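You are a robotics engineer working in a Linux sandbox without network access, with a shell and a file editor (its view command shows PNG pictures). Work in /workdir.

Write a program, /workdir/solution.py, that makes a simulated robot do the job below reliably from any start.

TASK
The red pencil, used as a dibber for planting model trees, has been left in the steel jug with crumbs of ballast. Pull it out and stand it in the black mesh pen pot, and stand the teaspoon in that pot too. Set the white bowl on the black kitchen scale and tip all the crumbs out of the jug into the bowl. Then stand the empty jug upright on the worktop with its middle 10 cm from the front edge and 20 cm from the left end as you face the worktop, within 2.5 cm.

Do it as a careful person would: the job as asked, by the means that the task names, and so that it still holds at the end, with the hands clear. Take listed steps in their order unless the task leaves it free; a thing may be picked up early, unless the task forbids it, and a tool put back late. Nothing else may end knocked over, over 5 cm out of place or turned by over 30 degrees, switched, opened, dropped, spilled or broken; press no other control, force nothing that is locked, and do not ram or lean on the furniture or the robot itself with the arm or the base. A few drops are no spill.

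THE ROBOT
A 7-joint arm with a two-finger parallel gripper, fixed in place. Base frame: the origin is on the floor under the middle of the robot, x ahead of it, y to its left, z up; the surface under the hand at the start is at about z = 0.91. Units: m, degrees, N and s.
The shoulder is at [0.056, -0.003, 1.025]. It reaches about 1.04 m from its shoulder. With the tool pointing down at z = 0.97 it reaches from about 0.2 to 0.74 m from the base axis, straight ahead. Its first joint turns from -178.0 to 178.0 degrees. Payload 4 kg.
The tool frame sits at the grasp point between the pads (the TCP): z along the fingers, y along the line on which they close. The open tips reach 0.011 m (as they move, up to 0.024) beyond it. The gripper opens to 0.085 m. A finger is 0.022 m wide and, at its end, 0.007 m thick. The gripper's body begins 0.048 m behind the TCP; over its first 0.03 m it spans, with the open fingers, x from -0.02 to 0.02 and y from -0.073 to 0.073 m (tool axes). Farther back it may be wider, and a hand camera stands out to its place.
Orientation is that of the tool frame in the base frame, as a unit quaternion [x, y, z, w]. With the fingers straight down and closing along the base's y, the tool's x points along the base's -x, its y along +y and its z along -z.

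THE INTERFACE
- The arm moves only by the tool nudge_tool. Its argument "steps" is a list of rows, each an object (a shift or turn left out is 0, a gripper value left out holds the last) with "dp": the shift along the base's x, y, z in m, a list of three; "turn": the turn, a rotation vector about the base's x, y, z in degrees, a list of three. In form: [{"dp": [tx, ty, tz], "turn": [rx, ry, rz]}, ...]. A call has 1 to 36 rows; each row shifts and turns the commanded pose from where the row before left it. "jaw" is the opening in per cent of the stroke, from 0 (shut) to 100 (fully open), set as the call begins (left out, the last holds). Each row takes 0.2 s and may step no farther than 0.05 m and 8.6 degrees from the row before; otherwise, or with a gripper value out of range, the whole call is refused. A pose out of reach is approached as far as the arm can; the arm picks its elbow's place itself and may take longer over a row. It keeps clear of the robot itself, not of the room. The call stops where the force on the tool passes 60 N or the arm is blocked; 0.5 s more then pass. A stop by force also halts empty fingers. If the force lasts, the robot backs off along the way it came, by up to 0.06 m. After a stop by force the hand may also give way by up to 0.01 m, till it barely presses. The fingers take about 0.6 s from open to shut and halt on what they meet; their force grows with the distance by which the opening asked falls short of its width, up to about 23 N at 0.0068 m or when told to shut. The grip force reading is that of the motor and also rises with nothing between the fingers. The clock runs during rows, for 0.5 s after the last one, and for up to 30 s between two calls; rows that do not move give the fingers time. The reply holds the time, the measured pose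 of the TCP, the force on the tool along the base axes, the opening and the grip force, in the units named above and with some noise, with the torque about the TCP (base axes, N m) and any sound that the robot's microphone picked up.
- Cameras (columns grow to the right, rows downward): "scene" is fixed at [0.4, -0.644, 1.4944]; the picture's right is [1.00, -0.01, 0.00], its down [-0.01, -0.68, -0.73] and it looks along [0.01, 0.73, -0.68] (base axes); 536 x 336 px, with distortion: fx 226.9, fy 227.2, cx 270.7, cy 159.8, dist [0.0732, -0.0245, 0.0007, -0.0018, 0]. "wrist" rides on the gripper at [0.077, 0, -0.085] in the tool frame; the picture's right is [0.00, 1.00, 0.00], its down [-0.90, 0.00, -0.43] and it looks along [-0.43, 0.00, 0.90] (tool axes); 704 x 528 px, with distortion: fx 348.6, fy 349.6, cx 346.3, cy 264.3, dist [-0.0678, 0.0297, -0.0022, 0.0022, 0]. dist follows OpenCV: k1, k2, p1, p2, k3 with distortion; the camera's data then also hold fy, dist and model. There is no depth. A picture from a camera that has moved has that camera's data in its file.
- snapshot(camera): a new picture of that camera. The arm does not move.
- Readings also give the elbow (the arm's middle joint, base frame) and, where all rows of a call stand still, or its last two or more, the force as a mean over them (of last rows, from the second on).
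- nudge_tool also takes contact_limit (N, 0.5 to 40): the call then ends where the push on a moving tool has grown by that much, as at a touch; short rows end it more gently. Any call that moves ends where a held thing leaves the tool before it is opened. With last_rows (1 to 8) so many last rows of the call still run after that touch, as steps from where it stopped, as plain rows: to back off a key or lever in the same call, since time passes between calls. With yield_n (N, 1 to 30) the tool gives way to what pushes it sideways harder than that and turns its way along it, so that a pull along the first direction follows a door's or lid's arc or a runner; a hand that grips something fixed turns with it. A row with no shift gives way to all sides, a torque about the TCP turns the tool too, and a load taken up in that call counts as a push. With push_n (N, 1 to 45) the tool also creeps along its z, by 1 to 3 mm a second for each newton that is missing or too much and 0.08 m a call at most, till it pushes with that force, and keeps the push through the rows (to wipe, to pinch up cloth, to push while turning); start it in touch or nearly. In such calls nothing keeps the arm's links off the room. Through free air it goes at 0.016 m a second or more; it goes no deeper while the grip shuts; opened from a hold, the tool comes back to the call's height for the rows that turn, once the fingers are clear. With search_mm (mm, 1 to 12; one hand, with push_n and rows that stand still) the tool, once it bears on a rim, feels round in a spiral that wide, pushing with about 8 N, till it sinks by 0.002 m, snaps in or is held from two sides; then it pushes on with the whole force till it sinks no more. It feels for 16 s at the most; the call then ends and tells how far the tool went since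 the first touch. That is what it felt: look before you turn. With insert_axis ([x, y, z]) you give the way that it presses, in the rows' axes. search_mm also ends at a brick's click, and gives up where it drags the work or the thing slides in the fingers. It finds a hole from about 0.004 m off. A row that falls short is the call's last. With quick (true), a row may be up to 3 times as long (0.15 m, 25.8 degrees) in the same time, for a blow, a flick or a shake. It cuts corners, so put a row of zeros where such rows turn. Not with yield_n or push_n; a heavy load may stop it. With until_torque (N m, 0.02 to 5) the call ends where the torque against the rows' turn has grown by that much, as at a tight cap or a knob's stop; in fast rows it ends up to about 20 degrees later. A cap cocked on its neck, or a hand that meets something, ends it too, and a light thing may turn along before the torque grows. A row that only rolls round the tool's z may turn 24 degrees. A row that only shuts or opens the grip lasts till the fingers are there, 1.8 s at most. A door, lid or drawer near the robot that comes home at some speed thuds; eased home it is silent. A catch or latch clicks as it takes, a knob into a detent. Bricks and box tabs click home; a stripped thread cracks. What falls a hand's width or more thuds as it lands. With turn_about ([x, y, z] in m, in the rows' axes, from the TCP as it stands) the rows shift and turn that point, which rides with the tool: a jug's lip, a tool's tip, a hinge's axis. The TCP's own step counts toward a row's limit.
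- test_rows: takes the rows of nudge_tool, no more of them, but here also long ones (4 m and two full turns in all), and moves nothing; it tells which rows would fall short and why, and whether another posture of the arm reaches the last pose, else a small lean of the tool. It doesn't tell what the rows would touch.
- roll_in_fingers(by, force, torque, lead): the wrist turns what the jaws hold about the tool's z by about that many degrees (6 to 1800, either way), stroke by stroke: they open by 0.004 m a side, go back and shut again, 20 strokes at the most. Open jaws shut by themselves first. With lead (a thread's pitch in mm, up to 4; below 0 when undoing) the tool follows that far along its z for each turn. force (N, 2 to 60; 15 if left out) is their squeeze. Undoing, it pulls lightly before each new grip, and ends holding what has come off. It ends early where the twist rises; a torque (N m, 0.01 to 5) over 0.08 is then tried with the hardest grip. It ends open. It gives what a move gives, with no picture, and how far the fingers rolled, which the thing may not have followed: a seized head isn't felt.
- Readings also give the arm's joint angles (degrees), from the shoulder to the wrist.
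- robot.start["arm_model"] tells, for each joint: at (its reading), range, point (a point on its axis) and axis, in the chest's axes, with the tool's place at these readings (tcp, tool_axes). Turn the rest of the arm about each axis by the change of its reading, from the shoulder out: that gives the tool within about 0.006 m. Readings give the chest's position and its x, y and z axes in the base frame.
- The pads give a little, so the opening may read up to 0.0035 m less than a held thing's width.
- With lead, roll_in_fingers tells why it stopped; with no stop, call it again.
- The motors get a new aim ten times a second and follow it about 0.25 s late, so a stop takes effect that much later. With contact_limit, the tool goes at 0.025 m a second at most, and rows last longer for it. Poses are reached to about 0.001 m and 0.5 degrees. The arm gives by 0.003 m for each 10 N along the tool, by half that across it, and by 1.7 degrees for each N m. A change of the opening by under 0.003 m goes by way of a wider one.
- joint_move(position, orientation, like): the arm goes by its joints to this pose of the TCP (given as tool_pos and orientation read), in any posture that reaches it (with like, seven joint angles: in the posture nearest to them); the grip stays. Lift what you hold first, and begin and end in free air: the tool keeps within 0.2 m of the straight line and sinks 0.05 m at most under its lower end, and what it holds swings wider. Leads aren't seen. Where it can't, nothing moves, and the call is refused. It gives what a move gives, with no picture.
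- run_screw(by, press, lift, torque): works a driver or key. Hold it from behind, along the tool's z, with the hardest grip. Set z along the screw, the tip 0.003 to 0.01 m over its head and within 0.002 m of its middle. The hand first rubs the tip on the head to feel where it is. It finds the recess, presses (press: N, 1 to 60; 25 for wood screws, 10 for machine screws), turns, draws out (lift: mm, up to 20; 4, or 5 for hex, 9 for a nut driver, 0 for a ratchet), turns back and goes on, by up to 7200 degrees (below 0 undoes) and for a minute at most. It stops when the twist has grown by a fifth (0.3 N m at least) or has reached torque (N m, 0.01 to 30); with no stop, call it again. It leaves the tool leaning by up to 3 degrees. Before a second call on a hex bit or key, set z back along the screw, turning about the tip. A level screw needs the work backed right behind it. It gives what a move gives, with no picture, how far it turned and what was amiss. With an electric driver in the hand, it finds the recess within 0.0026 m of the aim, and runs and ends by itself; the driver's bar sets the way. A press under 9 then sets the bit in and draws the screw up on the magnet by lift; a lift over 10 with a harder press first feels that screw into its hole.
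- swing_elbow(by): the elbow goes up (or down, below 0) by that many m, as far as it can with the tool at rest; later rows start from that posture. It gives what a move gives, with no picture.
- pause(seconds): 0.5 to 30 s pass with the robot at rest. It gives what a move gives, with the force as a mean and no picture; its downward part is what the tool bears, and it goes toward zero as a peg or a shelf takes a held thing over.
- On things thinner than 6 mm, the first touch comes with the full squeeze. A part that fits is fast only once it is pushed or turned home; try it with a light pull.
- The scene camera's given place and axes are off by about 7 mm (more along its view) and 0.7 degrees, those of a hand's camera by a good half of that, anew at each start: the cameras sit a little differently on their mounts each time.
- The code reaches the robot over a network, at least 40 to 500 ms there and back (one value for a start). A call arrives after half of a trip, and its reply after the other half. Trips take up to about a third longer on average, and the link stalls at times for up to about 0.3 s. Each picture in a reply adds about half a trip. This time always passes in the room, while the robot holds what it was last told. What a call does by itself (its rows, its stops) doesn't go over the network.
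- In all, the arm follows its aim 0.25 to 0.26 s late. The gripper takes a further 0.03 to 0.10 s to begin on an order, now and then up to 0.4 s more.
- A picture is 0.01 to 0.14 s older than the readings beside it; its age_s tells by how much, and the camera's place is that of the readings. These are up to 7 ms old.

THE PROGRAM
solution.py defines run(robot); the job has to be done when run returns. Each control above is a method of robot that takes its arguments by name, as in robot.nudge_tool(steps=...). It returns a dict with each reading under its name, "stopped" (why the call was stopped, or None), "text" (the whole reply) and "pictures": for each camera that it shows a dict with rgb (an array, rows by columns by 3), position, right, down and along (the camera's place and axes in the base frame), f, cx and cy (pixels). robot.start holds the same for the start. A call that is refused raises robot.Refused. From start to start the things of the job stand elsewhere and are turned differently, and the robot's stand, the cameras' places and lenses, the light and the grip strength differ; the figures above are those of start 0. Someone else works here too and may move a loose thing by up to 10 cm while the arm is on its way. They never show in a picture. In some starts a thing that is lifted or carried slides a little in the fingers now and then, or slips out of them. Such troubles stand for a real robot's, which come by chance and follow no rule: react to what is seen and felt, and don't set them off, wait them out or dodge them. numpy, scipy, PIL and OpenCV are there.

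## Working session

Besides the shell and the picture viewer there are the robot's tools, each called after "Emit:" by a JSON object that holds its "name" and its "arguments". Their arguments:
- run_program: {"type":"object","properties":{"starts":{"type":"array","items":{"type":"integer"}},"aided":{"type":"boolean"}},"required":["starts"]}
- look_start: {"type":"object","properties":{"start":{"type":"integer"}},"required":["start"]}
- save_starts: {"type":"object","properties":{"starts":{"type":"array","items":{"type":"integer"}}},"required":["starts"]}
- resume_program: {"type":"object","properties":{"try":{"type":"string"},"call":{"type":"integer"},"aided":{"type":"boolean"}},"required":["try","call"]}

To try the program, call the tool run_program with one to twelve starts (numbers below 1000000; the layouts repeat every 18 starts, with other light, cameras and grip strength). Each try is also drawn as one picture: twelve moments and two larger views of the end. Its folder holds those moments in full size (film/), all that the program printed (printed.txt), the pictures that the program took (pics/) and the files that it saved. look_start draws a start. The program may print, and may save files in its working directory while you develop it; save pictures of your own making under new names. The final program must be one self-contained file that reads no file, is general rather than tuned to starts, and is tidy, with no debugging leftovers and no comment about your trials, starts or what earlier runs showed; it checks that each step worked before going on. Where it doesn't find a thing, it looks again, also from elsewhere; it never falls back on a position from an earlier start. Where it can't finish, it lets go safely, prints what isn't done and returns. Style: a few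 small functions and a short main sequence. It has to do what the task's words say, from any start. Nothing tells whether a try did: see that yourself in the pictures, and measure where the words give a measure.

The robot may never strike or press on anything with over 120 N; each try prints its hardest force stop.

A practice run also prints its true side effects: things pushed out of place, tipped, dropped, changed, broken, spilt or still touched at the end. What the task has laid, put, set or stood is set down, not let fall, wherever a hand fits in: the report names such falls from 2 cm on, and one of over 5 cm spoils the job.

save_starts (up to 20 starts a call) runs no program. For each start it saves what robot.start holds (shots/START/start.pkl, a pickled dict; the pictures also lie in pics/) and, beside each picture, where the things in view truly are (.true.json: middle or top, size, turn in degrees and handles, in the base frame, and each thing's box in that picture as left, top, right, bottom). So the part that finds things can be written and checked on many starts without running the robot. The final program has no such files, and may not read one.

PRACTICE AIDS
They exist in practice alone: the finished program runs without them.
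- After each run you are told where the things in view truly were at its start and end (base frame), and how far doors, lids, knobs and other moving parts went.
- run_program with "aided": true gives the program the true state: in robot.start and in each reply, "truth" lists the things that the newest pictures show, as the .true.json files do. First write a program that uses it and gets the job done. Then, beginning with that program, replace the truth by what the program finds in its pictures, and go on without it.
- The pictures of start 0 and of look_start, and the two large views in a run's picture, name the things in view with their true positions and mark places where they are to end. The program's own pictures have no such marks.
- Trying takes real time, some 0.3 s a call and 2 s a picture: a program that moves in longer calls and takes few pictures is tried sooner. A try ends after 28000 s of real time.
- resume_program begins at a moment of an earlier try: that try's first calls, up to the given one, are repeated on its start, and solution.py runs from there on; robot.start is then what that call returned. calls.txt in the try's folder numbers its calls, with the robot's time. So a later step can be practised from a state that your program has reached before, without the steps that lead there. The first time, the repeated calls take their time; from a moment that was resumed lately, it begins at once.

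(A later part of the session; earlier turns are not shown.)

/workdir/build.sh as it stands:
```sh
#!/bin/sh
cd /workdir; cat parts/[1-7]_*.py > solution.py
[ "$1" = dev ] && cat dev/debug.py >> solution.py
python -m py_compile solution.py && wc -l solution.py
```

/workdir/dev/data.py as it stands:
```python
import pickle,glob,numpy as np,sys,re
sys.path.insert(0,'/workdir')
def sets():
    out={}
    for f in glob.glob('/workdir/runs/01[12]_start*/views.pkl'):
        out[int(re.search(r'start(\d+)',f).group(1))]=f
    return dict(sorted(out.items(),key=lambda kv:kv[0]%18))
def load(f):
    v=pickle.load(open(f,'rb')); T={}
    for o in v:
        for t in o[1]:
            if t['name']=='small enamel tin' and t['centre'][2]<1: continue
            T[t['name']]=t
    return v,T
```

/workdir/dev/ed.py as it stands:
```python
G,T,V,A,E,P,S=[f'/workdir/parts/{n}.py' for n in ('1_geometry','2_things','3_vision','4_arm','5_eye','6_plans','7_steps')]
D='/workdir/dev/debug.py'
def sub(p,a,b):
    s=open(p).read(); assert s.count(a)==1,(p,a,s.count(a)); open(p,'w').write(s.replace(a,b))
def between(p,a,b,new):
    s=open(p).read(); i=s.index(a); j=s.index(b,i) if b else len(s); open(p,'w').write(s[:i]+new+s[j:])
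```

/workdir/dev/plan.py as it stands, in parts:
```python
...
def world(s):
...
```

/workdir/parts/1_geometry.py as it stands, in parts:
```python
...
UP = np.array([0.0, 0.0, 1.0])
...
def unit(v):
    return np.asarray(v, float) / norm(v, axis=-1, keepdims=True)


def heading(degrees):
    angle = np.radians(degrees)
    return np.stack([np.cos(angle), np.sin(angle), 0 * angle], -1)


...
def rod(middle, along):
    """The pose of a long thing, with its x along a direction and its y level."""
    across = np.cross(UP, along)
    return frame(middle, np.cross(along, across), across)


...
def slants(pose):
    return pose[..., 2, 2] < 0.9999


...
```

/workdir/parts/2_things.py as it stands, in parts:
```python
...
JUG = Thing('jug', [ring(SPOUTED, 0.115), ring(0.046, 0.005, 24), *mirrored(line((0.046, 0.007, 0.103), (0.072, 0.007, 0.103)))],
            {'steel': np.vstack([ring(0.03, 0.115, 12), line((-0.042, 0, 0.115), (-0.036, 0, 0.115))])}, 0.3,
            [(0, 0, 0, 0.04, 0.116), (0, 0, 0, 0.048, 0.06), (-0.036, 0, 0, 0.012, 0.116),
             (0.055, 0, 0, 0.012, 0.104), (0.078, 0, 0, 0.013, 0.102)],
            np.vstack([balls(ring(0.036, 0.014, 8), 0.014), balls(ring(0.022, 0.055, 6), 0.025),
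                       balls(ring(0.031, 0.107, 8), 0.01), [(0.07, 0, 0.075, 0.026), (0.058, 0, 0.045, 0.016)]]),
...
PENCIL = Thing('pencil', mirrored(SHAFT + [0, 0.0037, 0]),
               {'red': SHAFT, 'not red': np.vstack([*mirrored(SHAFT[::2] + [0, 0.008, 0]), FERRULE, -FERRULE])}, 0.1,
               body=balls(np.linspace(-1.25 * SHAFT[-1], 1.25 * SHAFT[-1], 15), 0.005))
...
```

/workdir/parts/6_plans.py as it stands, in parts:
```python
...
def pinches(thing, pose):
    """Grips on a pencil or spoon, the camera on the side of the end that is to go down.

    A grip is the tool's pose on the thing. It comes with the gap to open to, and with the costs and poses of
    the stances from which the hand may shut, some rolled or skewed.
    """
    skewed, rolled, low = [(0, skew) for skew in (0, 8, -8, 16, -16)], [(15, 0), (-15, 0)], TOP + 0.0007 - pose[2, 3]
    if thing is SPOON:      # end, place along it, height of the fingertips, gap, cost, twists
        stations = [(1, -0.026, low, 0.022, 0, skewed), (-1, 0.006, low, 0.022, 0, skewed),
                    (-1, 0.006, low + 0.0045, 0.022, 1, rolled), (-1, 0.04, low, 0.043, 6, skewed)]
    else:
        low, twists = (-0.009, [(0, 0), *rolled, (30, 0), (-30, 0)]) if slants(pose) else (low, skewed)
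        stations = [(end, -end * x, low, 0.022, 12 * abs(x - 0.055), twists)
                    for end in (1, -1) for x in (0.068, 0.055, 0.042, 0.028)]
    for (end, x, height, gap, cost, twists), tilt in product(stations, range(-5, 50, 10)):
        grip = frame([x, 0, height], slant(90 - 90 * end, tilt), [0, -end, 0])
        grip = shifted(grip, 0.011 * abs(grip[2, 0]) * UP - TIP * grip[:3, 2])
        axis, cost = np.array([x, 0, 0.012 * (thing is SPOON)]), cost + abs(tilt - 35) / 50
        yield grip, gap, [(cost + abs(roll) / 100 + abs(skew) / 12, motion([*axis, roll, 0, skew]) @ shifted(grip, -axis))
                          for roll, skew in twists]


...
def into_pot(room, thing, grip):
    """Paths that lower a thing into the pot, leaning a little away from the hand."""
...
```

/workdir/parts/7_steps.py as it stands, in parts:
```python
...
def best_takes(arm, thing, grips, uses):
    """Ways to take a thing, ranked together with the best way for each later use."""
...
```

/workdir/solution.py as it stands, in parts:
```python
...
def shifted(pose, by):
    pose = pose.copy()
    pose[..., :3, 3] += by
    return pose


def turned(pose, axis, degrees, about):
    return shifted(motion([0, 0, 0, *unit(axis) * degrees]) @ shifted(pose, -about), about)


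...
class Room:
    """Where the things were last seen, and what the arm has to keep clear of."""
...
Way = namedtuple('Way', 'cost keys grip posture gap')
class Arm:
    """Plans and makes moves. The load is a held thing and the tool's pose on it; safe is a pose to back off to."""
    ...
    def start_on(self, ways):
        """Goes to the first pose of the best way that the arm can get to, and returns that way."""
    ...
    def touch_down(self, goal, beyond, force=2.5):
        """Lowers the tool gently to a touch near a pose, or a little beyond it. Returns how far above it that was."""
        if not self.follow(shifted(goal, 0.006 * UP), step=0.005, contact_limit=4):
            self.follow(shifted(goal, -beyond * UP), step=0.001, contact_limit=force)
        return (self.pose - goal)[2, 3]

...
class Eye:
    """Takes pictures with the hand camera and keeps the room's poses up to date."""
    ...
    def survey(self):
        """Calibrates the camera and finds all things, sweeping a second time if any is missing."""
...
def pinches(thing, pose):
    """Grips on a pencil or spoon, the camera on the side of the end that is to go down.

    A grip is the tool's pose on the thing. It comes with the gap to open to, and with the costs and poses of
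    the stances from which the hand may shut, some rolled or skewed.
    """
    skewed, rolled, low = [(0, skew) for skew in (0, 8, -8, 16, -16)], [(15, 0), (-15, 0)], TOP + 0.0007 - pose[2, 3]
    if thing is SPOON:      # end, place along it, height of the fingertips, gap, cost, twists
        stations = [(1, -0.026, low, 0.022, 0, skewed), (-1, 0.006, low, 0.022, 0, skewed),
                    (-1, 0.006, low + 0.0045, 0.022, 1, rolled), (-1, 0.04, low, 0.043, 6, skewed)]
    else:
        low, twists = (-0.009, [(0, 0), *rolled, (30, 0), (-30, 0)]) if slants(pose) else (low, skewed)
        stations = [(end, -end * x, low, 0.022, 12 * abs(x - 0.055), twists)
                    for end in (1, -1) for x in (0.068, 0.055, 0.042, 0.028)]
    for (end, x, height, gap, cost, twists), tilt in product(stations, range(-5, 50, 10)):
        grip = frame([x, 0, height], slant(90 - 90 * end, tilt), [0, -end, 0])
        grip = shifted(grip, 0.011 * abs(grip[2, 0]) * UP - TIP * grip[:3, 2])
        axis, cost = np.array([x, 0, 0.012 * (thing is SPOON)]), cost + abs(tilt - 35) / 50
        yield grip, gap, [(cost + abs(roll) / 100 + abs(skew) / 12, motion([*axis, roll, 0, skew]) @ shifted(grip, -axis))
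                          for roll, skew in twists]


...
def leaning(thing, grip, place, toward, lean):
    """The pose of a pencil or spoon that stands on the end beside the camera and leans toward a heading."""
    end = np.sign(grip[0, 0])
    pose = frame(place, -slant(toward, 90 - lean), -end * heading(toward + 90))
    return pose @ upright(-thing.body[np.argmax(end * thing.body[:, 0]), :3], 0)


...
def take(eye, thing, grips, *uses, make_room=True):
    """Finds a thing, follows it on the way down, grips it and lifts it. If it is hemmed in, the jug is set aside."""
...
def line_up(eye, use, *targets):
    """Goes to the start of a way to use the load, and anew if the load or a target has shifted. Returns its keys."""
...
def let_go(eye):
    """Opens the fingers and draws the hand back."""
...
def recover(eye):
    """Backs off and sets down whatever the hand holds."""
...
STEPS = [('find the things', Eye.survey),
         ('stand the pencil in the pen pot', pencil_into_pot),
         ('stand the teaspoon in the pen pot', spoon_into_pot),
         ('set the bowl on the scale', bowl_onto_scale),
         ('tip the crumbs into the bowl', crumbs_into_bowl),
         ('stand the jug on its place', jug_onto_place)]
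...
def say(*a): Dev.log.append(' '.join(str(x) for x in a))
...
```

View /tmp/a.png

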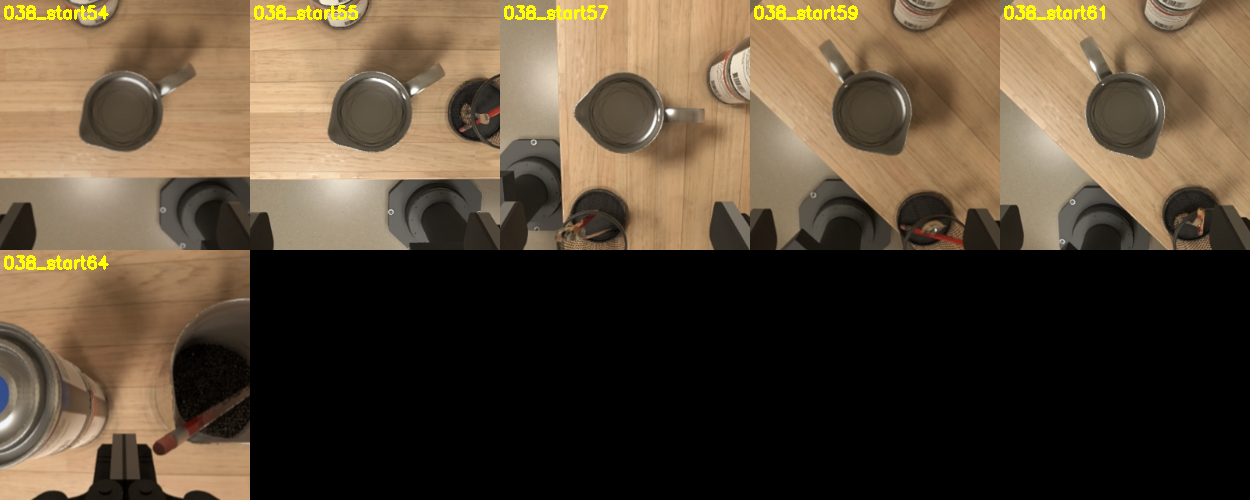

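Emit:
{"name": "run_program", "arguments": {"starts": [82,100,118,136], "aided": true}}

```text
start 82: the program ran to its end; ended at 457 s after 223 calls; force stops 0; side effects: none; picture: runs/039_start82/film.png
truly, at the start (base frame, m): pencil middle [0.634, 0.271, 0.986], turned -79.0 degrees; pen pot middle [0.444, 0.172, 0.959], turned 35.0 degrees; teaspoon middle [0.409, -0.248, 0.917], turned -100.0 degrees; mixing bowl middle [0.565, -0.197, 0.944], turned -158.0 degrees; kitchen scale pan top [0.616, 0.0, 0.928], turned -90.0 degrees; ballast jug middle [0.653, 0.253, 0.968], turned -40.0 degrees
truly, at the end (base frame, m): pencil middle [0.442, 0.188, 0.985], turned -102.0 degrees; pen pot middle [0.444, 0.172, 0.959], turned 35.0 degrees; teaspoon middle [0.458, 0.165, 0.977], turned 29.0 degrees; mixing bowl middle [0.617, 0.0, 0.962], turned -156.0 degrees; kitchen scale pan top [0.616, 0.0, 0.928], turned -90.0 degrees; ballast jug middle [0.488, 0.341, 0.968], turned -41.0 degrees; small enamel tin middle [0.62, 0.398, 1.018], turned 180.0 degrees; small enamel tin middle [0.62, 0.398, 0.946], turned 180.0 degrees; kitchen scale middle [0.598, 0.0, 0.919], turned -90.0 degrees
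truly, parts that move: kitchen scale tare button slides from 0 (shut) to 2 (open) mm: -0 at the start, -0 to -0 on the way, -0 at the end
Setback: the teaspoon has been moved.
All done.
calls 223 real 754s cpu 118s

start 100: the program ran to its end; ended at 453 s after 209 calls; force stops 0; side effects: none; picture: runs/039_start100/film.png
truly, at the start (base frame, m): pencil middle [0.634, 0.271, 0.986], turned -79.0 degrees; pen pot middle [0.444, 0.172, 0.959], turned 35.0 degrees; teaspoon middle [0.409, -0.248, 0.917], turned -100.0 degrees; mixing bowl middle [0.565, -0.197, 0.944], turned -158.0 degrees; kitchen scale pan top [0.616, 0.0, 0.928], turned -90.0 degrees; ballast jug middle [0.653, 0.253, 0.968], turned -40.0 degrees; hobby cupboard worktop top [0.688, -0.55, 0.91], turned -90.0 degrees; kitchen scale tare button middle [0.512, -0.055, 0.929], slid to -0.0 (shut 0.0, open 0.002)
truly, at the end (base frame, m): pencil middle [0.44, 0.188, 0.985], turned -92.0 degrees; pen pot middle [0.444, 0.172, 0.959], turned 35.0 degrees; teaspoon middle [0.454, 0.196, 0.981], turned -60.0 degrees; mixing bowl middle [0.617, 0.0, 0.962], turned -178.0 degrees; kitchen scale pan top [0.616, 0.0, 0.928], turned -90.0 degrees; ballast jug middle [0.488, 0.34, 0.968], turned -41.0 degrees; hobby cupboard worktop top [0.688, -0.55, 0.91], turned -90.0 degrees; small enamel tin middle [0.62, 0.398, 1.018], turned 180.0 degrees; small enamel tin middle [0.62, 0.398, 0.946], turned 180.0 degrees; kitchen scale middle [0.598, 0.0, 0.919], turned -90.0 degrees
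truly, parts that move: kitchen scale tare button slides from 0 (shut) to 2 (open) mm: -0 at the start, -0 to -0 on the way, -0 at the end
All done.
calls 209 real 763s cpu 110s

start 118: the program ran to its end; ended at 436 s after 207 calls; force stops 0; side effects: none; picture: runs/039_start118/film.png
truly, at the start (base frame, m): pencil middle [0.634, 0.271, 0.986], turned -79.0 degrees; pen pot middle [0.444, 0.172, 0.959], turned 35.0 degrees; teaspoon middle [0.409, -0.248, 0.917], turned -100.0 degrees; mixing bowl middle [0.565, -0.197, 0.944], turned -158.0 degrees; kitchen scale pan top [0.616, 0.0, 0.928], turned -90.0 degrees; ballast jug middle [0.653, 0.253, 0.968], turned -40.0 degrees; hobby cupboard worktop top [0.688, -0.55, 0.91], turned -90.0 degrees; small enamel tin middle [0.62, 0.398, 1.018], turned 180.0 degrees; small enamel tin middle [0.62, 0.398, 0.946], turned 180.0 degrees
truly, at the end (base frame, m): pencil middle [0.444, 0.187, 0.985], turned -96.0 degrees; pen pot middle [0.444, 0.172, 0.959], turned 35.0 degrees; teaspoon middle [0.451, 0.15, 0.979], turned 61.0 degrees; mixing bowl middle [0.617, 0.0, 0.962], turned -135.0 degrees; kitchen scale pan top [0.616, 0.0, 0.928], turned -90.0 degrees; ballast jug middle [0.488, 0.344, 0.968], turned -21.0 degrees; hobby cupboard worktop top [0.688, -0.55, 0.91], turned -90.0 degrees; small enamel tin middle [0.62, 0.398, 1.018], turned 180.0 degrees; small enamel tin middle [0.62, 0.398, 0.946], turned 180.0 degrees; kitchen scale middle [0.598, 0.0, 0.919], turned -90.0 degrees; kitchen scale tare button middle [0.512, -0.055, 0.929], slid to -0.0 (shut 0.0, open 0.002)
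truly, parts that move: kitchen scale tare button slides from 0 (shut) to 2 (open) mm: -0 at the start, -0 to -0 on the way, -0 at the end; top left hobby cupboard drawer slides from 0 (shut) to 475 (open) mm: 0 at the start, 0 to 0 on the way, 0 at the end; second left hobby cupboard drawer slides from 0 (shut) to 475 (open) mm: 0 at the start, 0 to 0 on the way, 0 at the end; left hobby cupboard cupboard door turns from 0 (shut) to 94 (open) degrees: 0 at the start, 0 to 0 on the way, 0 at the end
All done.
calls 207 real 718s cpu 103s

start 136: the program ran to its end; ended at 466 s after 202 calls; force stops 0; side effects: none; picture: runs/039_start136/film.png
truly, at the start (base frame, m): pencil middle [0.634, 0.271, 0.986], turned -79.0 degrees; pen pot middle [0.444, 0.172, 0.959], turned 35.0 degrees; teaspoon middle [0.409, -0.248, 0.917], turned -100.0 degrees; mixing bowl middle [0.565, -0.197, 0.944], turned -158.0 degrees; kitchen scale pan top [0.616, 0.0, 0.928], turned -90.0 degrees; ballast jug middle [0.653, 0.253, 0.968], turned -40.0 degrees; hobby cupboard worktop top [0.688, -0.55, 0.91], turned -90.0 degrees; small enamel tin middle [0.62, 0.398, 1.018], turned 180.0 degrees; small enamel tin middle [0.62, 0.398, 0.946], turned 180.0 degrees; kitchen scale tare button middle [0.512, -0.055, 0.929], slid to -0.0 (shut 0.0, open 0.002)
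truly, at the end (base frame, m): pencil middle [0.444, 0.187, 0.985], turned -95.0 degrees; pen pot middle [0.444, 0.172, 0.959], turned 35.0 degrees; teaspoon middle [0.46, 0.192, 0.981], turned -76.0 degrees; mixing bowl middle [0.617, -0.001, 0.962], turned -175.0 degrees; kitchen scale pan top [0.616, 0.0, 0.928], turned -90.0 degrees; ballast jug middle [0.488, 0.34, 0.968], turned -40.0 degrees; hobby cupboard worktop top [0.688, -0.55, 0.91], turned -90.0 degrees; small enamel tin middle [0.62, 0.398, 1.018], turned 180.0 degrees; small enamel tin middle [0.62, 0.398, 0.946], turned 180.0 degrees; kitchen scale middle [0.598, 0.0, 0.919], turned -90.0 degrees
truly, parts that move: kitchen scale tare button slides from 0 (shut) to 2 (open) mm: -0 at the start, -0 to -0 on the way, -0 at the end; second left hobby cupboard drawer slides from 0 (shut) to 475 (open) mm: 0 at the start, 0 to 0 on the way, 0 at the end; left hobby cupboard cupboard door turns from 0 (shut) to 94 (open) degrees: 0 at the start, 0 to 0 on the way, 0 at the end
All done.
calls 202 real 732s cpu 105s
```

```bash
cd /workdir; for r in 82 100 118 136; do echo == $r; sed -n '/search pencil n[56]/,/ in pen pot/p' runs/039_start$r/log.txt | grep -v " go #\|jaw\|held\|search pen pot" | sed 's/ tilt.*//' | cut -c1-130; done; grep -h "corner" runs/03[89]*/log.txt
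```

```text
== 82
 search pencil n6 0.26 [640 271 980] err[6.1 -0.3 -5.7] yaw -65/-79 slope 58
 in jug 0.60 [637 271 984] err[3.3 0.1 -2.4] yaw -65/-79 slope 59
 search pencil n2 0.24 [635 267 982] err[0.8 -3.6 -4.2] yaw -76/-79 slope 58
 in jug 0.63 [633 266 983] err[-0.6 -4.5 -2.7] yaw -80/-79 slope 56
 track #40 pencil 0.21 vis 0.88 err[-0.6 -4.5 -3.8] yaw -80/-79 slope 57
 track #43 pencil 0.21 vis 1.00 err[-0.3 -4.2 -4.0] yaw -79/-79 slope 57
 load #48 pencil 0.40 gap 7.4 grip [-81 0.0 16] 0/35 err[0.2 -4.6 -5.0] yaw -79/-79 slope 57
 load #52 pencil 0.31 gap 7.4 grip [-81 0.0 16] 0/35 err[-0.2 -3.2 -6.0] yaw -100/-100 slope 76
 track #54 pen pot 0.21 vis 0.62 err[-0.1 -1.1 0.0] yaw 0/35 slope 0
 touch #57 1.2 [0.9 0.6 -0.2] [-2.8 8.7 -2.2 105 -44 66 -81]
 track #59 pen pot 0.21 vis 0.71 err[-0.6 1.0 0.0] yaw 0/35 slope 0
 in pen pot 0.74 [445 182 979] err[-0.4 -5.3 -6.1] yaw -100/-101 slope 56
== 100
 search pencil n6 0.25 [644 278 980] err[10 6.5 -6.4] yaw -65/-79 slope 57
 in jug 0.61 [629 264 988] err[-4.9 -6.6 2.1] yaw -81/-79 slope 58
 search pencil n2 0.37 [634 268 983] err[-0.2 -2.8 -2.7] yaw -78/-79 slope 59
 in jug 0.73 [634 268 982] err[0.3 -2.8 -4.3] yaw -76/-79 slope 59
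 track #40 pencil 0.30 vis 0.77 err[-0.1 -3.2 -3.9] yaw -77/-79 slope 59
 track #43 pencil 0.22 vis 1.00 err[-0.2 -3.0 -3.4] yaw -76/-79 slope 60
 load #48 pencil 0.35 gap 7.9 grip [-81 0.0 16] 0/35 err[0.5 -1.8 -4.5] yaw -76/-78 slope 60
 load #52 pencil 0.24 gap 7.9 grip [-81 0.0 16] 0/35 err[-0.2 -0.5 -5.1] yaw -100/-99 slope 76
 track #54 pen pot 0.21 vis 0.60 err[0.1 -1.4 0.0] yaw 0/35 slope 0
 touch #57 1.5 [-0.1 -0.1 -0.3] [-4.1 8.9 -3.3 105 -45 67 -80]
 track #59 pen pot 0.23 vis 0.69 err[-0.1 -1.3 0.0] yaw 0/35 slope 0
 in pen pot 0.72 [442 183 980] err[-1.3 -3.7 -4.8] yaw -98/-96 slope 56
== 118
 search pencil n6 0.19 [641 273 979] 
 in jug 0.49 [635 268 983] 
 search pencil n2 0.28 [635 269 982] err[1.2 -2.5 -4.2] yaw -76/-79 slope 58
 in jug 0.65 [635 266 983] err[0.6 -5.4 -3.2] yaw -79/-79 slope 54
 track #39 pencil 0.23 vis 0.90 err[0.6 -4.2 -3.6] yaw -79/-79 slope 56
 track #42 pencil 0.21 vis 1.00 err[0.5 -3.9 -4.8] yaw -78/-79 slope 57
 load #47 pencil 0.41 gap 7.4 grip [-81 0.0 16] 0/35 err[0.6 -4.4 -5.9] yaw -79/-79 slope 57
 load #51 pencil 0.37 gap 7.4 grip [-81 0.0 16] 0/35 err[-1.2 -2.4 -8.0] yaw -100/-99 slope 76
 track #53 pen pot 0.20 vis 0.59 err[0.1 -0.6 0.0] yaw 0/35 slope 0
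 touch #56 1.3 [0.4 0.1 0.4] [-3.0 9.1 -2.0 104 -44 67 -80]
 track #58 pen pot 0.23 vis 0.69 err[-0.6 0.7 0.0] yaw 0/35 slope 0
 in pen pot 0.74 [445 182 978] err[-1.3 -5.1 -6.7] yaw -100/-99 slope 55
== 136
 search pencil n6 0.20 [640 271 980] err[6.2 0.1 -6.2] yaw -65/-79 slope 58
 in jug 0.54 [636 269 983] err[2.4 -1.9 -3.0] yaw -69/-79 slope 57
 search pencil n2 0.30 [634 267 983] err[0.2 -4.1 -3.3] yaw -77/-79 slope 57
 in jug 0.67 [634 266 981] err[-0.1 -4.6 -5.2] yaw -78/-79 slope 57
 track #40 pencil 0.22 vis 0.83 err[-0.3 -4.2 -4.4] yaw -79/-79 slope 57
 track #43 pencil 0.21 vis 1.00 err[-0.3 -4.6 -3.6] yaw -79/-79 slope 57
 load #48 pencil 0.44 gap 7.7 grip [-81 0.0 16] 0/35 err[-0.4 -5.1 -3.6] yaw -79/-79 slope 57
 load #52 pencil 0.39 gap 7.7 grip [-81 0.0 16] 0/35 err[-0.6 -3.6 -5.2] yaw -100/-100 slope 76
 track #54 pen pot 0.19 vis 0.61 err[1.9 -0.5 0.0] yaw 0/35 slope 0
 touch #57 0.1 [-0.1 -0.3 -0.3] [-5.3 9.1 -5.1 105 -44 66 -81]
 track #59 pen pot 0.21 vis 0.69 err[-0.5 1.4 0.0] yaw 0/35 slope 0
 in pen pot 0.72 [443 182 979] err[-1.3 -4.9 -6.1] yaw -95/-95 slope 55
 search corner of the worktop n6 0.58 [378 599 910] 
 search corner of the worktop n6 0.52 [379 499 910] 
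 search corner of the worktop n6 0.50 [328 549 910] 
 search corner of the worktop n6 0.50 [378 499 910] 
 search corner of the worktop n6 0.50 [379 549 910] 
 search corner of the worktop n6 0.50 [378 549 910] 
 search corner of the worktop n6 0.48 [379 549 910] 
 search corner of the worktop n6 0.61 [378 549 910] 
 search corner of the worktop n6 0.54 [379 548 910] 
 search corner of the worktop n6 0.53 [379 548 910] 
```

```bash
cd /workdir/dev; cat plan.py; nproc
```

```text
import sys,pickle,time; sys.path.insert(0,'/workdir')
class Eye: survey=None
for f in ('1_geometry','2_things','4_arm','6_plans','7_steps'): exec(open(f'/workdir/parts/{f}.py').read())
from data import sets,load
np.set_printoptions(precision=0,suppress=True,linewidth=200)
class Fake: pass
def world(s):
    r=Fake(); r.start=pickle.load(open(f'/workdir/shots/{s}/start.pkl','rb'))
    T=load([f for k,f in sets().items() if k%18==s][0])[1]
    room=Room(np.array([-1,0,2.])); P=room.poses
    at=lambda n:np.array([*T[n]['centre'][:2],TOP])
    sc=at('kitchen scale'); P[SCALE]=upright(sc,0); P[CORNER]=upright(sc+[-0.219,0.55,0],0); P[BOX]=upright(sc+[0.27,-0.1,0],90); P[GLASS]=upright(sc+[0.087,-0.5,0],0)
    P[TINS]=upright(sc+[0.022,0.398,0],0); P[POT]=upright(at('pen pot'),0); P[BOWL]=upright(at('mixing bowl'),0)
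    P[JUG]=upright(at('ballast jug')-0.021*heading(-40),-40); P[SPOON]=upright(at('teaspoon'),T['teaspoon']['yaw'])
    t=T['pencil']; sl=np.degrees(np.arcsin((t['foot_top_z'][1]-t['foot_top_z'][0]-0.006)/0.172)); P[PENCIL]=upright(t['centre'],t['yaw'])@motion([0,0,0,0,sl*(sl>3),0])@motion([0.005,0,0,0,0,0])
    arm=Arm(r,room); arm.reading=dict(arm.reading,**{'joint angles':[0,15,0,80,0,70,0]})
    return arm,room
def best_take(arm,thing,grips,gap,later,n=8):
    ws=best_takes(arm,thing,grips,[l[0] for l in later])
    if not ws: return 0,None
    w=ws[0]; nxt=[]; o=w.posture; arm.info=f' {o}'
    for l in later:
        nxt.append(arm.ranked(l[0](w.grip),w.gap,(thing,w.grip),[thing],1,o)); q=nxt[-1][0].posture; arm.info+=f' sw{arm.sway(o,q)*57:.0f} {q}'; o=q
    return len(ws),(w.cost,w,[x[0] for x in nxt],[len(x) for x in nxt])
def desc(arm,thing,gap,res):
    n,b=res
    if b is None: return f'{thing.name[:3]} n{n} NONE'
    c,w,nx,cnt=b; g=w[2]; path=through(w[1]); sh=hand(gap); fr=arm.room.clearance(carried(path,sh[:,:3]),sh[:,3],[thing]).min()
    tl=lambda k:f"{bearing(k[:3,2]):.0f}/{np.degrees(np.arccos(-k[2,2])):.0f}"
    ex=lambda x:(f" turn{(bearing((inv(x.keys[-1]@inv(g))[:3,:3]@-UP))-bearing(g[:3,2])+180)%360-180:.0f}" if len(x.keys)>2 else '')
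    return f"{thing.name[:3]} n{n} c{w[0]:.1f} f{fr*1e3:.0f} x{carried(g,[TIP*UP])[0,0]*1e3:.0f} g{tl(g)} t{tl(w[1][1])} r{(w[1][0]-w[1][1])[2,3]*100:.0f} > "+' '.join(f"n{k} c{x[0]:.1f} {tl(x[1][-1])}{ex(x)}" for x,k in zip(nx,cnt))
def one(s):
    arm,room=world(s); P=room.poses; o=[]; t=time.time()
    for th in (PENCIL,SPOON):
        res=best_take(arm,th,pinches,0.022,[(lambda g:into_pot(room,th,g),0.022,[])],4); o.append(desc(arm,th,0.022,res))
        if not res[1]:
            near=P[JUG]; r=best_take(arm,JUG,neck_grips,0.085,[(lambda g:aside(room,near,g),0.085,[])],4); g=r[1][1].grip; del P[JUG]
            w=arm.ranked(aside(room,near,g),0.085,(JUG,g))[0]; P[JUG]=w.keys[-1]@inv(g); P[JUG][2,3]=TOP
            res=best_take(arm,th,pinches,0.022,[(lambda g:into_pot(room,th,g),0.022,[])],4); o[-1]=f'ASIDE {desc(arm,JUG,0.085,r)} {P[JUG][:2,3]*1e3} '+desc(arm,th,0.022,res)
        if res[1]:
            w=res[1][2][0]; tw=bearing(w.keys[-1][:3,2]); P[th]=leaning(th,w.grip,P[POT][:3,3]-0.03*heading(tw)+0.008*UP,tw,34)
        else: del P[th]
        if th is SPOON: P.pop(SPOON,0); P[SPOON_TOP]=shifted(P[POT],0.12*UP)
    pan=carried(P[SCALE],[PAN])[0]
    res=best_take(arm,BOWL,rim_grips,0.035,[(lambda g:onto(pan+0.003*UP,g),0.035,[SCALE])],3); o.append(desc(arm,BOWL,0.035,res)); P[BOWL]=upright(pan,0)
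    goal=carried(P[CORNER],[[0.1,-0.2,0.002]])[0]
    res=best_take(arm,JUG,neck_grips,0.085,[(lambda g:pours(room,g),0.094,[]),(lambda g:onto(goal,g,np.array([0.01,0,0])),0.085,[])],4); o.append(desc(arm,JUG,0.085,res))
    return f'{s:2d} '+o[2]+' | '+o[3]+(' BOWL NONE' if 'NONE' in o[2] else '')+f'  {time.time()-t:.0f}s'
if __name__=='__main__':
    from multiprocessing import Pool
    with Pool(2) as p: print('\n'.join(p.map(one,[int(a) for a in sys.argv[1:]] or range(18))))
2
```

```bash
cd /workdir/dev; cat > plan2.py <<'E'
from plan import *
def two(s):
    arm,room=world(s); P=room.poses; o=[]
    for d in range(0,360,45):
        foot=P[JUG][:3,3]-0.04*heading(d)+0.008*UP; rest=P[JUG][:3,3]+0.035*heading(d)+0.115*UP
        P[PENCIL]=rod(foot+0.083*unit(rest-foot),foot-rest)
        ws=best_takes(arm,PENCIL,pinches,[lambda g:into_pot(room,PENCIL,g)])
        o.append(f'{d}:'+(f'{ws[0].cost:.1f}' if ws else 'NONE'))
    return f'{s:2d} {P[JUG][:2,3]*1e3} '+' '.join(o)
if __name__=='__main__':
    from multiprocessing import Pool
    with Pool(2) as p: print('\n'.join(p.map(two,[int(a) for a in sys.argv[1:]] or range(18))))
E
time OMP_NUM_THREADS=1 python plan2.py
```

```text
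 0 [732. 263.] 0:3.8 45:3.8 90:4.1 135:NONE 180:NONE 225:NONE 270:NONE 315:3.6
 1 [721. 189.] 0:4.1 45:4.0 90:3.7 135:NONE 180:NONE 225:NONE 270:3.9 315:3.8
 2 [685. 209.] 0:4.0 45:4.0 90:3.8 135:7.1 180:NONE 225:NONE 270:4.0 315:3.8
 3 [594. 193.] 0:3.5 45:3.3 90:2.9 135:3.0 180:NONE 225:3.6 270:3.1 315:3.3
 4 [716. 203.] 0:4.0 45:4.0 90:3.6 135:7.8 180:NONE 225:NONE 270:3.8 315:3.7
 5 [707. 161.] 0:3.9 45:3.9 90:3.4 135:7.9 180:NONE 225:NONE 270:3.5 315:3.7
 6 [578. 243.] 0:3.2 45:3.4 90:3.0 135:3.1 180:NONE 225:3.7 270:2.9 315:3.0
 7 [707. 194.] 0:3.9 45:3.9 90:3.4 135:7.6 180:NONE 225:NONE 270:3.5 315:3.6
 8 [617. 248.] 0:3.1 45:3.1 90:2.9 135:3.0 180:4.2 225:5.0 270:2.9 315:2.9
 9 [571. 242.] 0:3.1 45:3.3 90:3.0 135:3.2 180:NONE 225:3.6 270:2.8 315:2.9
10 [637. 266.] 0:3.2 45:3.6 90:3.2 135:3.3 180:NONE 225:NONE 270:3.0 315:3.1
11 [709. 187.] 0:3.8 45:3.9 90:3.5 135:7.8 180:NONE 225:NONE 270:3.4 315:3.5
12 [607. 271.] 0:3.3 45:3.3 90:3.4 135:3.6 180:NONE 225:14.6 270:2.8 315:3.0
13 [693. 204.] 0:3.7 45:3.7 90:3.3 135:7.4 180:NONE 225:NONE 270:3.3 315:3.5
14 [735. 253.] 0:3.9 45:4.0 90:3.9 135:NONE 180:NONE 225:NONE 270:NONE 315:3.7
15 [596. 145.] 0:3.0 45:3.1 90:3.4 135:3.5 180:NONE 225:2.9 270:2.5 315:2.8
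16 [659. 215.] 0:4.0 45:4.0 90:3.4 135:7.0 180:NONE 225:NONE 270:3.5 315:3.7
17 [558. 204.] 0:3.2 45:3.3 90:3.0 135:3.1 180:NONE 225:3.2 270:2.8 315:2.8
real	2m12.192s
user	3m57.620s
sys	0m0.386s
```

```bash
cd /workdir/dev; cat > e4.py <<'EOF'
from ed import *
sub(P,"product(stations, range(-5, 50, 10)):","product(stations, range(-5, 90 if slants(pose) else 50, 10)):")
EOF
python e4.py; sed -i "s/f'{ws\[0\].cost:.1f}'/f'{ws[0].cost:.1f}\/{np.degrees(np.arcsin(abs(ws[0].grip[0,2]))):.0f}'/" plan2.py; time OMP_NUM_THREADS=1 python plan2.py 0 3 7 10 12 14
```

```text
 0 [732. 263.] 0:3.8/5 45:3.8/15 90:4.1/5 135:NONE 180:2.9/85 225:3.6/85 270:NONE 315:3.6/15
 3 [594. 193.] 0:3.5/25 45:3.3/15 90:2.9/35 135:3.0/45 180:2.8/85 225:2.9/85 270:3.1/35 315:3.3/25
 7 [707. 194.] 0:3.9/15 45:3.9/25 90:3.4/25 135:4.0/75 180:2.8/85 225:3.0/85 270:3.5/25 315:3.6/15
10 [637. 266.] 0:3.2/25 45:3.6/25 90:3.2/35 135:3.3/45 180:2.8/85 225:2.8/85 270:3.0/35 315:3.1/35
12 [607. 271.] 0:3.3/15 45:3.3/35 90:3.4/35 135:3.6/45 180:3.0/75 225:2.9/75 270:2.8/35 315:3.0/35
14 [735. 253.] 0:3.9/5 45:4.0/15 90:3.9/5 135:NONE 180:2.9/85 225:3.9/85 270:NONE 315:3.7/15
real	1m5.250s
user	2m2.604s
sys	0m0.268s
```

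```bash
cd /workdir/dev; cat > e5.py <<'EOF'
from ed import *
sub(P,"[(0, 0), *rolled, (30, 0), (-30, 0)]","[(roll, 0) for roll in range(-45, 46, 15)]")
EOF
python e5.py; cat > injug.py <<'E'

_whole=_run
def _run(robot):
    eye=Eye(Arm(robot,Room(robot.start['pictures']['scene']['position']))); room=eye.room
    home=eye.arm.pose; q=eye.arm.joints; eye.survey()
    want={732:180,721:225,594:135,716:90,707:0,617:200,659:270,735:135}; k=min(want,key=lambda x:abs(x-room.poses[JUG][0,3]*1e3)); want=want[k]; print('lean',want)
    solid=JUG.tubes.copy()
    def use(grip):
        for toward,short in product(range(0,360,20),(0,0.01,0.02)):
            for lean in (12,20):
                pose=leaning(PENCIL,grip,np.zeros(3),toward,0)
                pose=turned(pose,heading(want+90),lean,np.zeros(3))
                tool=shifted(pose,room.poses[JUG][:3,3]-0.012*heading(want)+(0.012+short)*UP)@grip
                yield 50*short,[shifted(tool,(0.13-short)*UP),tool],grip
    JUG.tubes[:2,2]=0.037; JUG.tubes[2]=JUG.tubes[3]
    for _ in range(3):
        try:
            take(eye,PENCIL,pinches,use); keys=line_up(eye,use,JUG); eye.arm.touch_down(keys[-1],0,1.5); let_go(eye); break
        except Setback as e: print('prep',e); recover(eye)
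    JUG.tubes[:]=solid
    eye.arm.start_on([Way(0,[home],None,q,None)]); say('======== PREPARED')
    r=robot.snapshot(camera='wrist'); reading=eye.arm.reading
    class Again:
        Refused=robot.Refused; start={**robot.start,**reading,'pictures':{**robot.start['pictures'],**r['pictures']}}
        def __getattr__(s,n): return getattr(robot,n)
    del STEPS[2:]; _whole(Again())
E
cd ..; ./build.sh dev; cat dev/injug.py >> solution.py; python -m py_compile solution.py
```

```text
1171 solution.py
```

Emit:
{"name": "run_program", "arguments": {"starts": [0,1,3,4,8,16], "aided": true}}

```text
start 0: the program ran to its end; ended at 320 s after 134 calls; force stops 0; side effects: none; picture: runs/040_start0/film.png
truly, at the start (base frame, m): pencil middle [0.667, 0.398, 0.914], turned -131.0 degrees; pen pot middle [0.419, 0.038, 0.959], turned 137.0 degrees; teaspoon middle [0.453, -0.458, 0.917], turned -18.0 degrees; mixing bowl middle [0.554, -0.187, 0.944], turned -175.0 degrees; kitchen scale pan top [0.616, 0.05, 0.928], turned -90.0 degrees; ballast jug middle [0.748, 0.25, 0.968], turned -40.0 degrees; hobby cupboard worktop top [0.688, -0.5, 0.91], turned -90.0 degrees; kitchen scale tare button middle [0.512, -0.005, 0.929], slid to -0.0 (shut 0.0, open 0.002); kitchen scale middle [0.598, 0.05, 0.919], turned -90.0 degrees
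truly, at the end (base frame, m): pencil middle [0.428, 0.049, 0.986], turned 58.0 degrees; pen pot middle [0.418, 0.036, 0.959], turned 137.0 degrees; teaspoon middle [0.453, -0.458, 0.917], turned -18.0 degrees; mixing bowl middle [0.554, -0.187, 0.944], turned -175.0 degrees; kitchen scale pan top [0.616, 0.05, 0.928], turned -90.0 degrees; ballast jug middle [0.747, 0.25, 0.968], turned -40.0 degrees; hobby cupboard worktop top [0.688, -0.5, 0.91], turned -90.0 degrees; kitchen scale tare button middle [0.512, -0.005, 0.929], slid to -0.0 (shut 0.0, open 0.002); kitchen scale middle [0.598, 0.05, 0.919], turned -90.0 degrees
truly, parts that move: kitchen scale tare button slides from 0 (shut) to 2 (open) mm: -0 at the start, -0 to -0 on the way, -0 at the end
lean 180
All done.
calls 134 real 555s cpu 97s

start 1: the program ran to its end; ended at 307 s after 134 calls; force stops 0; side effects: none; picture: runs/040_start1/film.png
truly, at the start (base frame, m): pencil middle [0.667, 0.298, 0.914], turned -131.0 degrees; pen pot middle [0.475, 0.161, 0.959], turned -86.0 degrees; teaspoon middle [0.439, -0.277, 0.917], turned -85.0 degrees; mixing bowl middle [0.51, -0.483, 0.944], turned -87.0 degrees; kitchen scale pan top [0.616, -0.05, 0.928], turned -90.0 degrees; ballast jug middle [0.737, 0.176, 0.968], turned -40.0 degrees; kitchen scale tare button middle [0.512, -0.105, 0.929], slid to -0.0 (shut 0.0, open 0.002)
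truly, at the end (base frame, m): pencil middle [0.46, 0.152, 0.986], turned -142.0 degrees; pen pot middle [0.475, 0.161, 0.959], turned -86.0 degrees; teaspoon middle [0.439, -0.277, 0.917], turned -85.0 degrees; mixing bowl middle [0.51, -0.483, 0.944], turned -87.0 degrees; kitchen scale pan top [0.616, -0.05, 0.928], turned -90.0 degrees; ballast jug middle [0.737, 0.176, 0.968], turned -40.0 degrees; small enamel tin middle [0.62, 0.348, 1.018], turned 180.0 degrees; small enamel tin middle [0.62, 0.348, 0.946], turned 180.0 degrees; kitchen scale tare button middle [0.512, -0.105, 0.929], slid to -0.0 (shut 0.0, open 0.002); kitchen scale middle [0.598, -0.05, 0.919], turned -90.0 degrees
truly, parts that move: kitchen scale tare button slides from 0 (shut) to 2 (open) mm: -0 at the start, -0 to -0 on the way, -0 at the end; top left hobby cupboard drawer slides from 0 (shut) to 475 (open) mm: 0 at the start, 0 to 0 on the way, 0 at the end; second left hobby cupboard drawer slides from 0 (shut) to 475 (open) mm: 0 at the start, 0 to 0 on the way, 0 at the end
lean 225
All done.
calls 134 real 560s cpu 97s

start 3: the program ran to its end; ended at 361 s after 156 calls; force stops 0; side effects: none; picture: runs/040_start3/film.png
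truly, at the start (base frame, m): pencil middle [0.617, 0.349, 0.914], turned -131.0 degrees; pen pot middle [0.383, 0.2, 0.959], turned -93.0 degrees; teaspoon middle [0.519, -0.482, 0.917], turned -156.0 degrees; mixing bowl middle [0.63, -0.258, 0.944], turned 108.0 degrees; kitchen scale pan top [0.566, 0.0, 0.928], turned -90.0 degrees; ballast jug middle [0.61, 0.18, 0.968], turned -40.0 degrees; hobby cupboard worktop top [0.638, -0.55, 0.91], turned -90.0 degrees; kitchen scale tare button middle [0.462, -0.055, 0.929], slid to -0.0 (shut 0.0, open 0.002); kitchen scale middle [0.548, 0.0, 0.919], turned -90.0 degrees
truly, at the end (base frame, m): pencil middle [0.368, 0.205, 0.986], turned 158.0 degrees; pen pot middle [0.383, 0.2, 0.959], turned -93.0 degrees; teaspoon middle [0.519, -0.482, 0.917], turned -156.0 degrees; mixing bowl middle [0.63, -0.258, 0.944], turned 108.0 degrees; kitchen scale pan top [0.566, 0.0, 0.928], turned -90.0 degrees; ballast jug middle [0.61, 0.18, 0.968], turned -40.0 degrees; small enamel tin middle [0.57, 0.398, 1.018], turned -180.0 degrees; kitchen scale middle [0.548, 0.0, 0.919], turned -90.0 degrees; small enamel tin middle [0.57, 0.398, 0.946], turned -180.0 degrees; top left hobby cupboard drawer middle [0.575, 0.221, 0.778], slid to 0.0 (shut 0.0, open 0.475)
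truly, parts that move: kitchen scale tare button slides from 0 (shut) to 2 (open) mm: -0 at the start, -0 to -0 on the way, -0 at the end; top left hobby cupboard drawer slides from 0 (shut) to 475 (open) mm: 0 at the start, 0 to 0 on the way, 0 at the end; second left hobby cupboard drawer slides from 0 (shut) to 475 (open) mm: 0 at the start, 0 to 0 on the way, 0 at the end
lean 135
prep the pencil is no longer where it was
All done.
calls 156 real 574s cpu 103s

start 4: the program ran to its end; ended at 287 s after 128 calls; force stops 0; side effects: none; picture: runs/040_start4/film.png
truly, at the start (base frame, m): pencil middle [0.667, 0.348, 0.914], turned -131.0 degrees; pen pot middle [0.45, 0.168, 0.959], turned 174.0 degrees; teaspoon middle [0.437, -0.441, 0.917], turned 137.0 degrees; mixing bowl middle [0.681, -0.213, 0.944], turned 63.0 degrees; kitchen scale pan top [0.616, 0.0, 0.928], turned -90.0 degrees; ballast jug middle [0.732, 0.19, 0.968], turned -40.0 degrees; hobby cupboard worktop top [0.688, -0.55, 0.91], turned -90.0 degrees; small enamel tin middle [0.62, 0.398, 1.018], turned 180.0 degrees; small enamel tin middle [0.62, 0.398, 0.946], turned 180.0 degrees; kitchen scale tare button middle [0.512, -0.055, 0.929], slid to -0.0 (shut 0.0, open 0.002); kitchen scale middle [0.598, 0.0, 0.919], turned -90.0 degrees
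truly, at the end (base frame, m): pencil middle [0.451, 0.184, 0.986], turned 83.0 degrees; pen pot middle [0.45, 0.168, 0.959], turned 174.0 degrees; teaspoon middle [0.437, -0.441, 0.917], turned 137.0 degrees; mixing bowl middle [0.681, -0.213, 0.944], turned 63.0 degrees; kitchen scale pan top [0.616, 0.0, 0.928], turned -90.0 degrees; ballast jug middle [0.732, 0.19, 0.968], turned -40.0 degrees; hobby cupboard worktop top [0.688, -0.55, 0.91], turned -90.0 degrees; small enamel tin middle [0.62, 0.398, 1.018], turned 180.0 degrees; kitchen scale tare button middle [0.512, -0.055, 0.929], slid to -0.0 (shut 0.0, open 0.002); small enamel tin middle [0.62, 0.398, 0.946], turned 180.0 degrees; kitchen scale middle [0.598, 0.0, 0.919], turned -90.0 degrees
truly, parts that move: kitchen scale tare button slides from 0 (shut) to 2 (open) mm: -0 at the start, -0 to -0 on the way, -0 at the end
lean 90
All done.
calls 128 real 541s cpu 95s

start 8: the program ran to its end; ended at 458 s after 214 calls; force stops 0; side effects: none; picture: runs/040_start8/film.png
truly, at the start (base frame, m): pencil middle [0.717, 0.348, 0.914], turned -131.0 degrees; pen pot middle [0.491, 0.196, 0.959], turned 3.0 degrees; teaspoon middle [0.538, -0.391, 0.917], turned -22.0 degrees; mixing bowl middle [0.637, -0.211, 0.944], turned -66.0 degrees; kitchen scale pan top [0.666, 0.0, 0.928], turned -90.0 degrees; ballast jug middle [0.633, 0.235, 0.968], turned -40.0 degrees; hobby cupboard worktop top [0.738, -0.55, 0.91], turned -90.0 degrees; kitchen scale tare button middle [0.562, -0.055, 0.929], slid to -0.0 (shut 0.0, open 0.002); kitchen scale middle [0.648, 0.0, 0.919], turned -90.0 degrees
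truly, at the end (base frame, m): pencil middle [0.8, 0.174, 0.995], turned 178.0 degrees; pen pot middle [0.491, 0.196, 0.959], turned 3.0 degrees; teaspoon middle [0.538, -0.391, 0.917], turned -22.0 degrees; mixing bowl middle [0.637, -0.211, 0.944], turned -66.0 degrees; kitchen scale pan top [0.666, 0.0, 0.928], turned -90.0 degrees; ballast jug middle [0.821, 0.148, 0.968], turned -80.0 degrees; hobby cupboard worktop top [0.738, -0.55, 0.91], turned -90.0 degrees; small enamel tin middle [0.67, 0.398, 1.018], turned 180.0 degrees; small enamel tin middle [0.67, 0.398, 0.946], turned 180.0 degrees; kitchen scale middle [0.648, 0.0, 0.919], turned -90.0 degrees; lid middle [0.918, -0.1, 0.969], turned -90.0 degrees; top left hobby cupboard drawer middle [0.675, 0.221, 0.778], slid to 0.0 (shut 0.0, open 0.475); spares box middle [0.918, -0.1, 0.94], turned -90.0 degrees
truly, parts that move: kitchen scale tare button slides from 0 (shut) to 2 (open) mm: -0 at the start, -0 to -0 on the way, -0 at the end; top left hobby cupboard drawer slides from 0 (shut) to 475 (open) mm: 0 at the start, 0 to 0 on the way, 0 at the end; second left hobby cupboard drawer slides from 0 (shut) to 475 (open) mm: 0 at the start, 0 to 0 on the way, 0 at the end
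lean 200
prep the pencil was hemmed in
Setback: the arm finds no way there.
Setback: the arm finds no way there.
Setback: the arm finds no way there.
Setback: the arm finds no way there.
Setback: the pencil is no longer where it was.
Setback: the pencil is no longer where it was.
Not done: stand the pencil in the pen pot
calls 214 real 752s cpu 141s

start 16: the program ran to its end; ended at 295 s after 131 calls; force stops 0; side effects: none; picture: runs/040_start16/film.png
truly, at the start (base frame, m): pencil middle [0.617, 0.349, 0.914], turned -131.0 degrees; pen pot middle [0.409, 0.192, 0.959], turned 94.0 degrees; teaspoon middle [0.438, -0.44, 0.917], turned -113.0 degrees; mixing bowl middle [0.646, -0.274, 0.944], turned -80.0 degrees; kitchen scale pan top [0.566, 0.0, 0.928], turned -90.0 degrees; ballast jug middle [0.675, 0.202, 0.968], turned -40.0 degrees; kitchen scale tare button middle [0.462, -0.055, 0.929], slid to -0.0 (shut 0.0, open 0.002); kitchen scale middle [0.548, 0.0, 0.919], turned -90.0 degrees; small enamel tin middle [0.57, 0.398, 1.018], turned -180.0 degrees
truly, at the end (base frame, m): pencil middle [0.424, 0.186, 0.985], turned -24.0 degrees; pen pot middle [0.409, 0.192, 0.959], turned 94.0 degrees; mixing bowl middle [0.646, -0.274, 0.944], turned -80.0 degrees; kitchen scale pan top [0.566, 0.0, 0.928], turned -90.0 degrees; ballast jug middle [0.675, 0.202, 0.968], turned -40.0 degrees; kitchen scale tare button middle [0.462, -0.055, 0.929], slid to -0.0 (shut 0.0, open 0.002); kitchen scale middle [0.548, 0.0, 0.919], turned -90.0 degrees; small enamel tin middle [0.57, 0.398, 1.018], turned -180.0 degrees; small enamel tin middle [0.57, 0.398, 0.946], turned -180.0 degrees
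truly, parts that move: kitchen scale tare button slides from 0 (shut) to 2 (open) mm: -0 at the start, -0 to -0 on the way, -0 at the end; second left hobby cupboard drawer slides from 0 (shut) to 475 (open) mm: 0 at the start, 0 to 0 on the way, 0 at the end
lean 270
All done.
calls 131 real 509s cpu 95s
```

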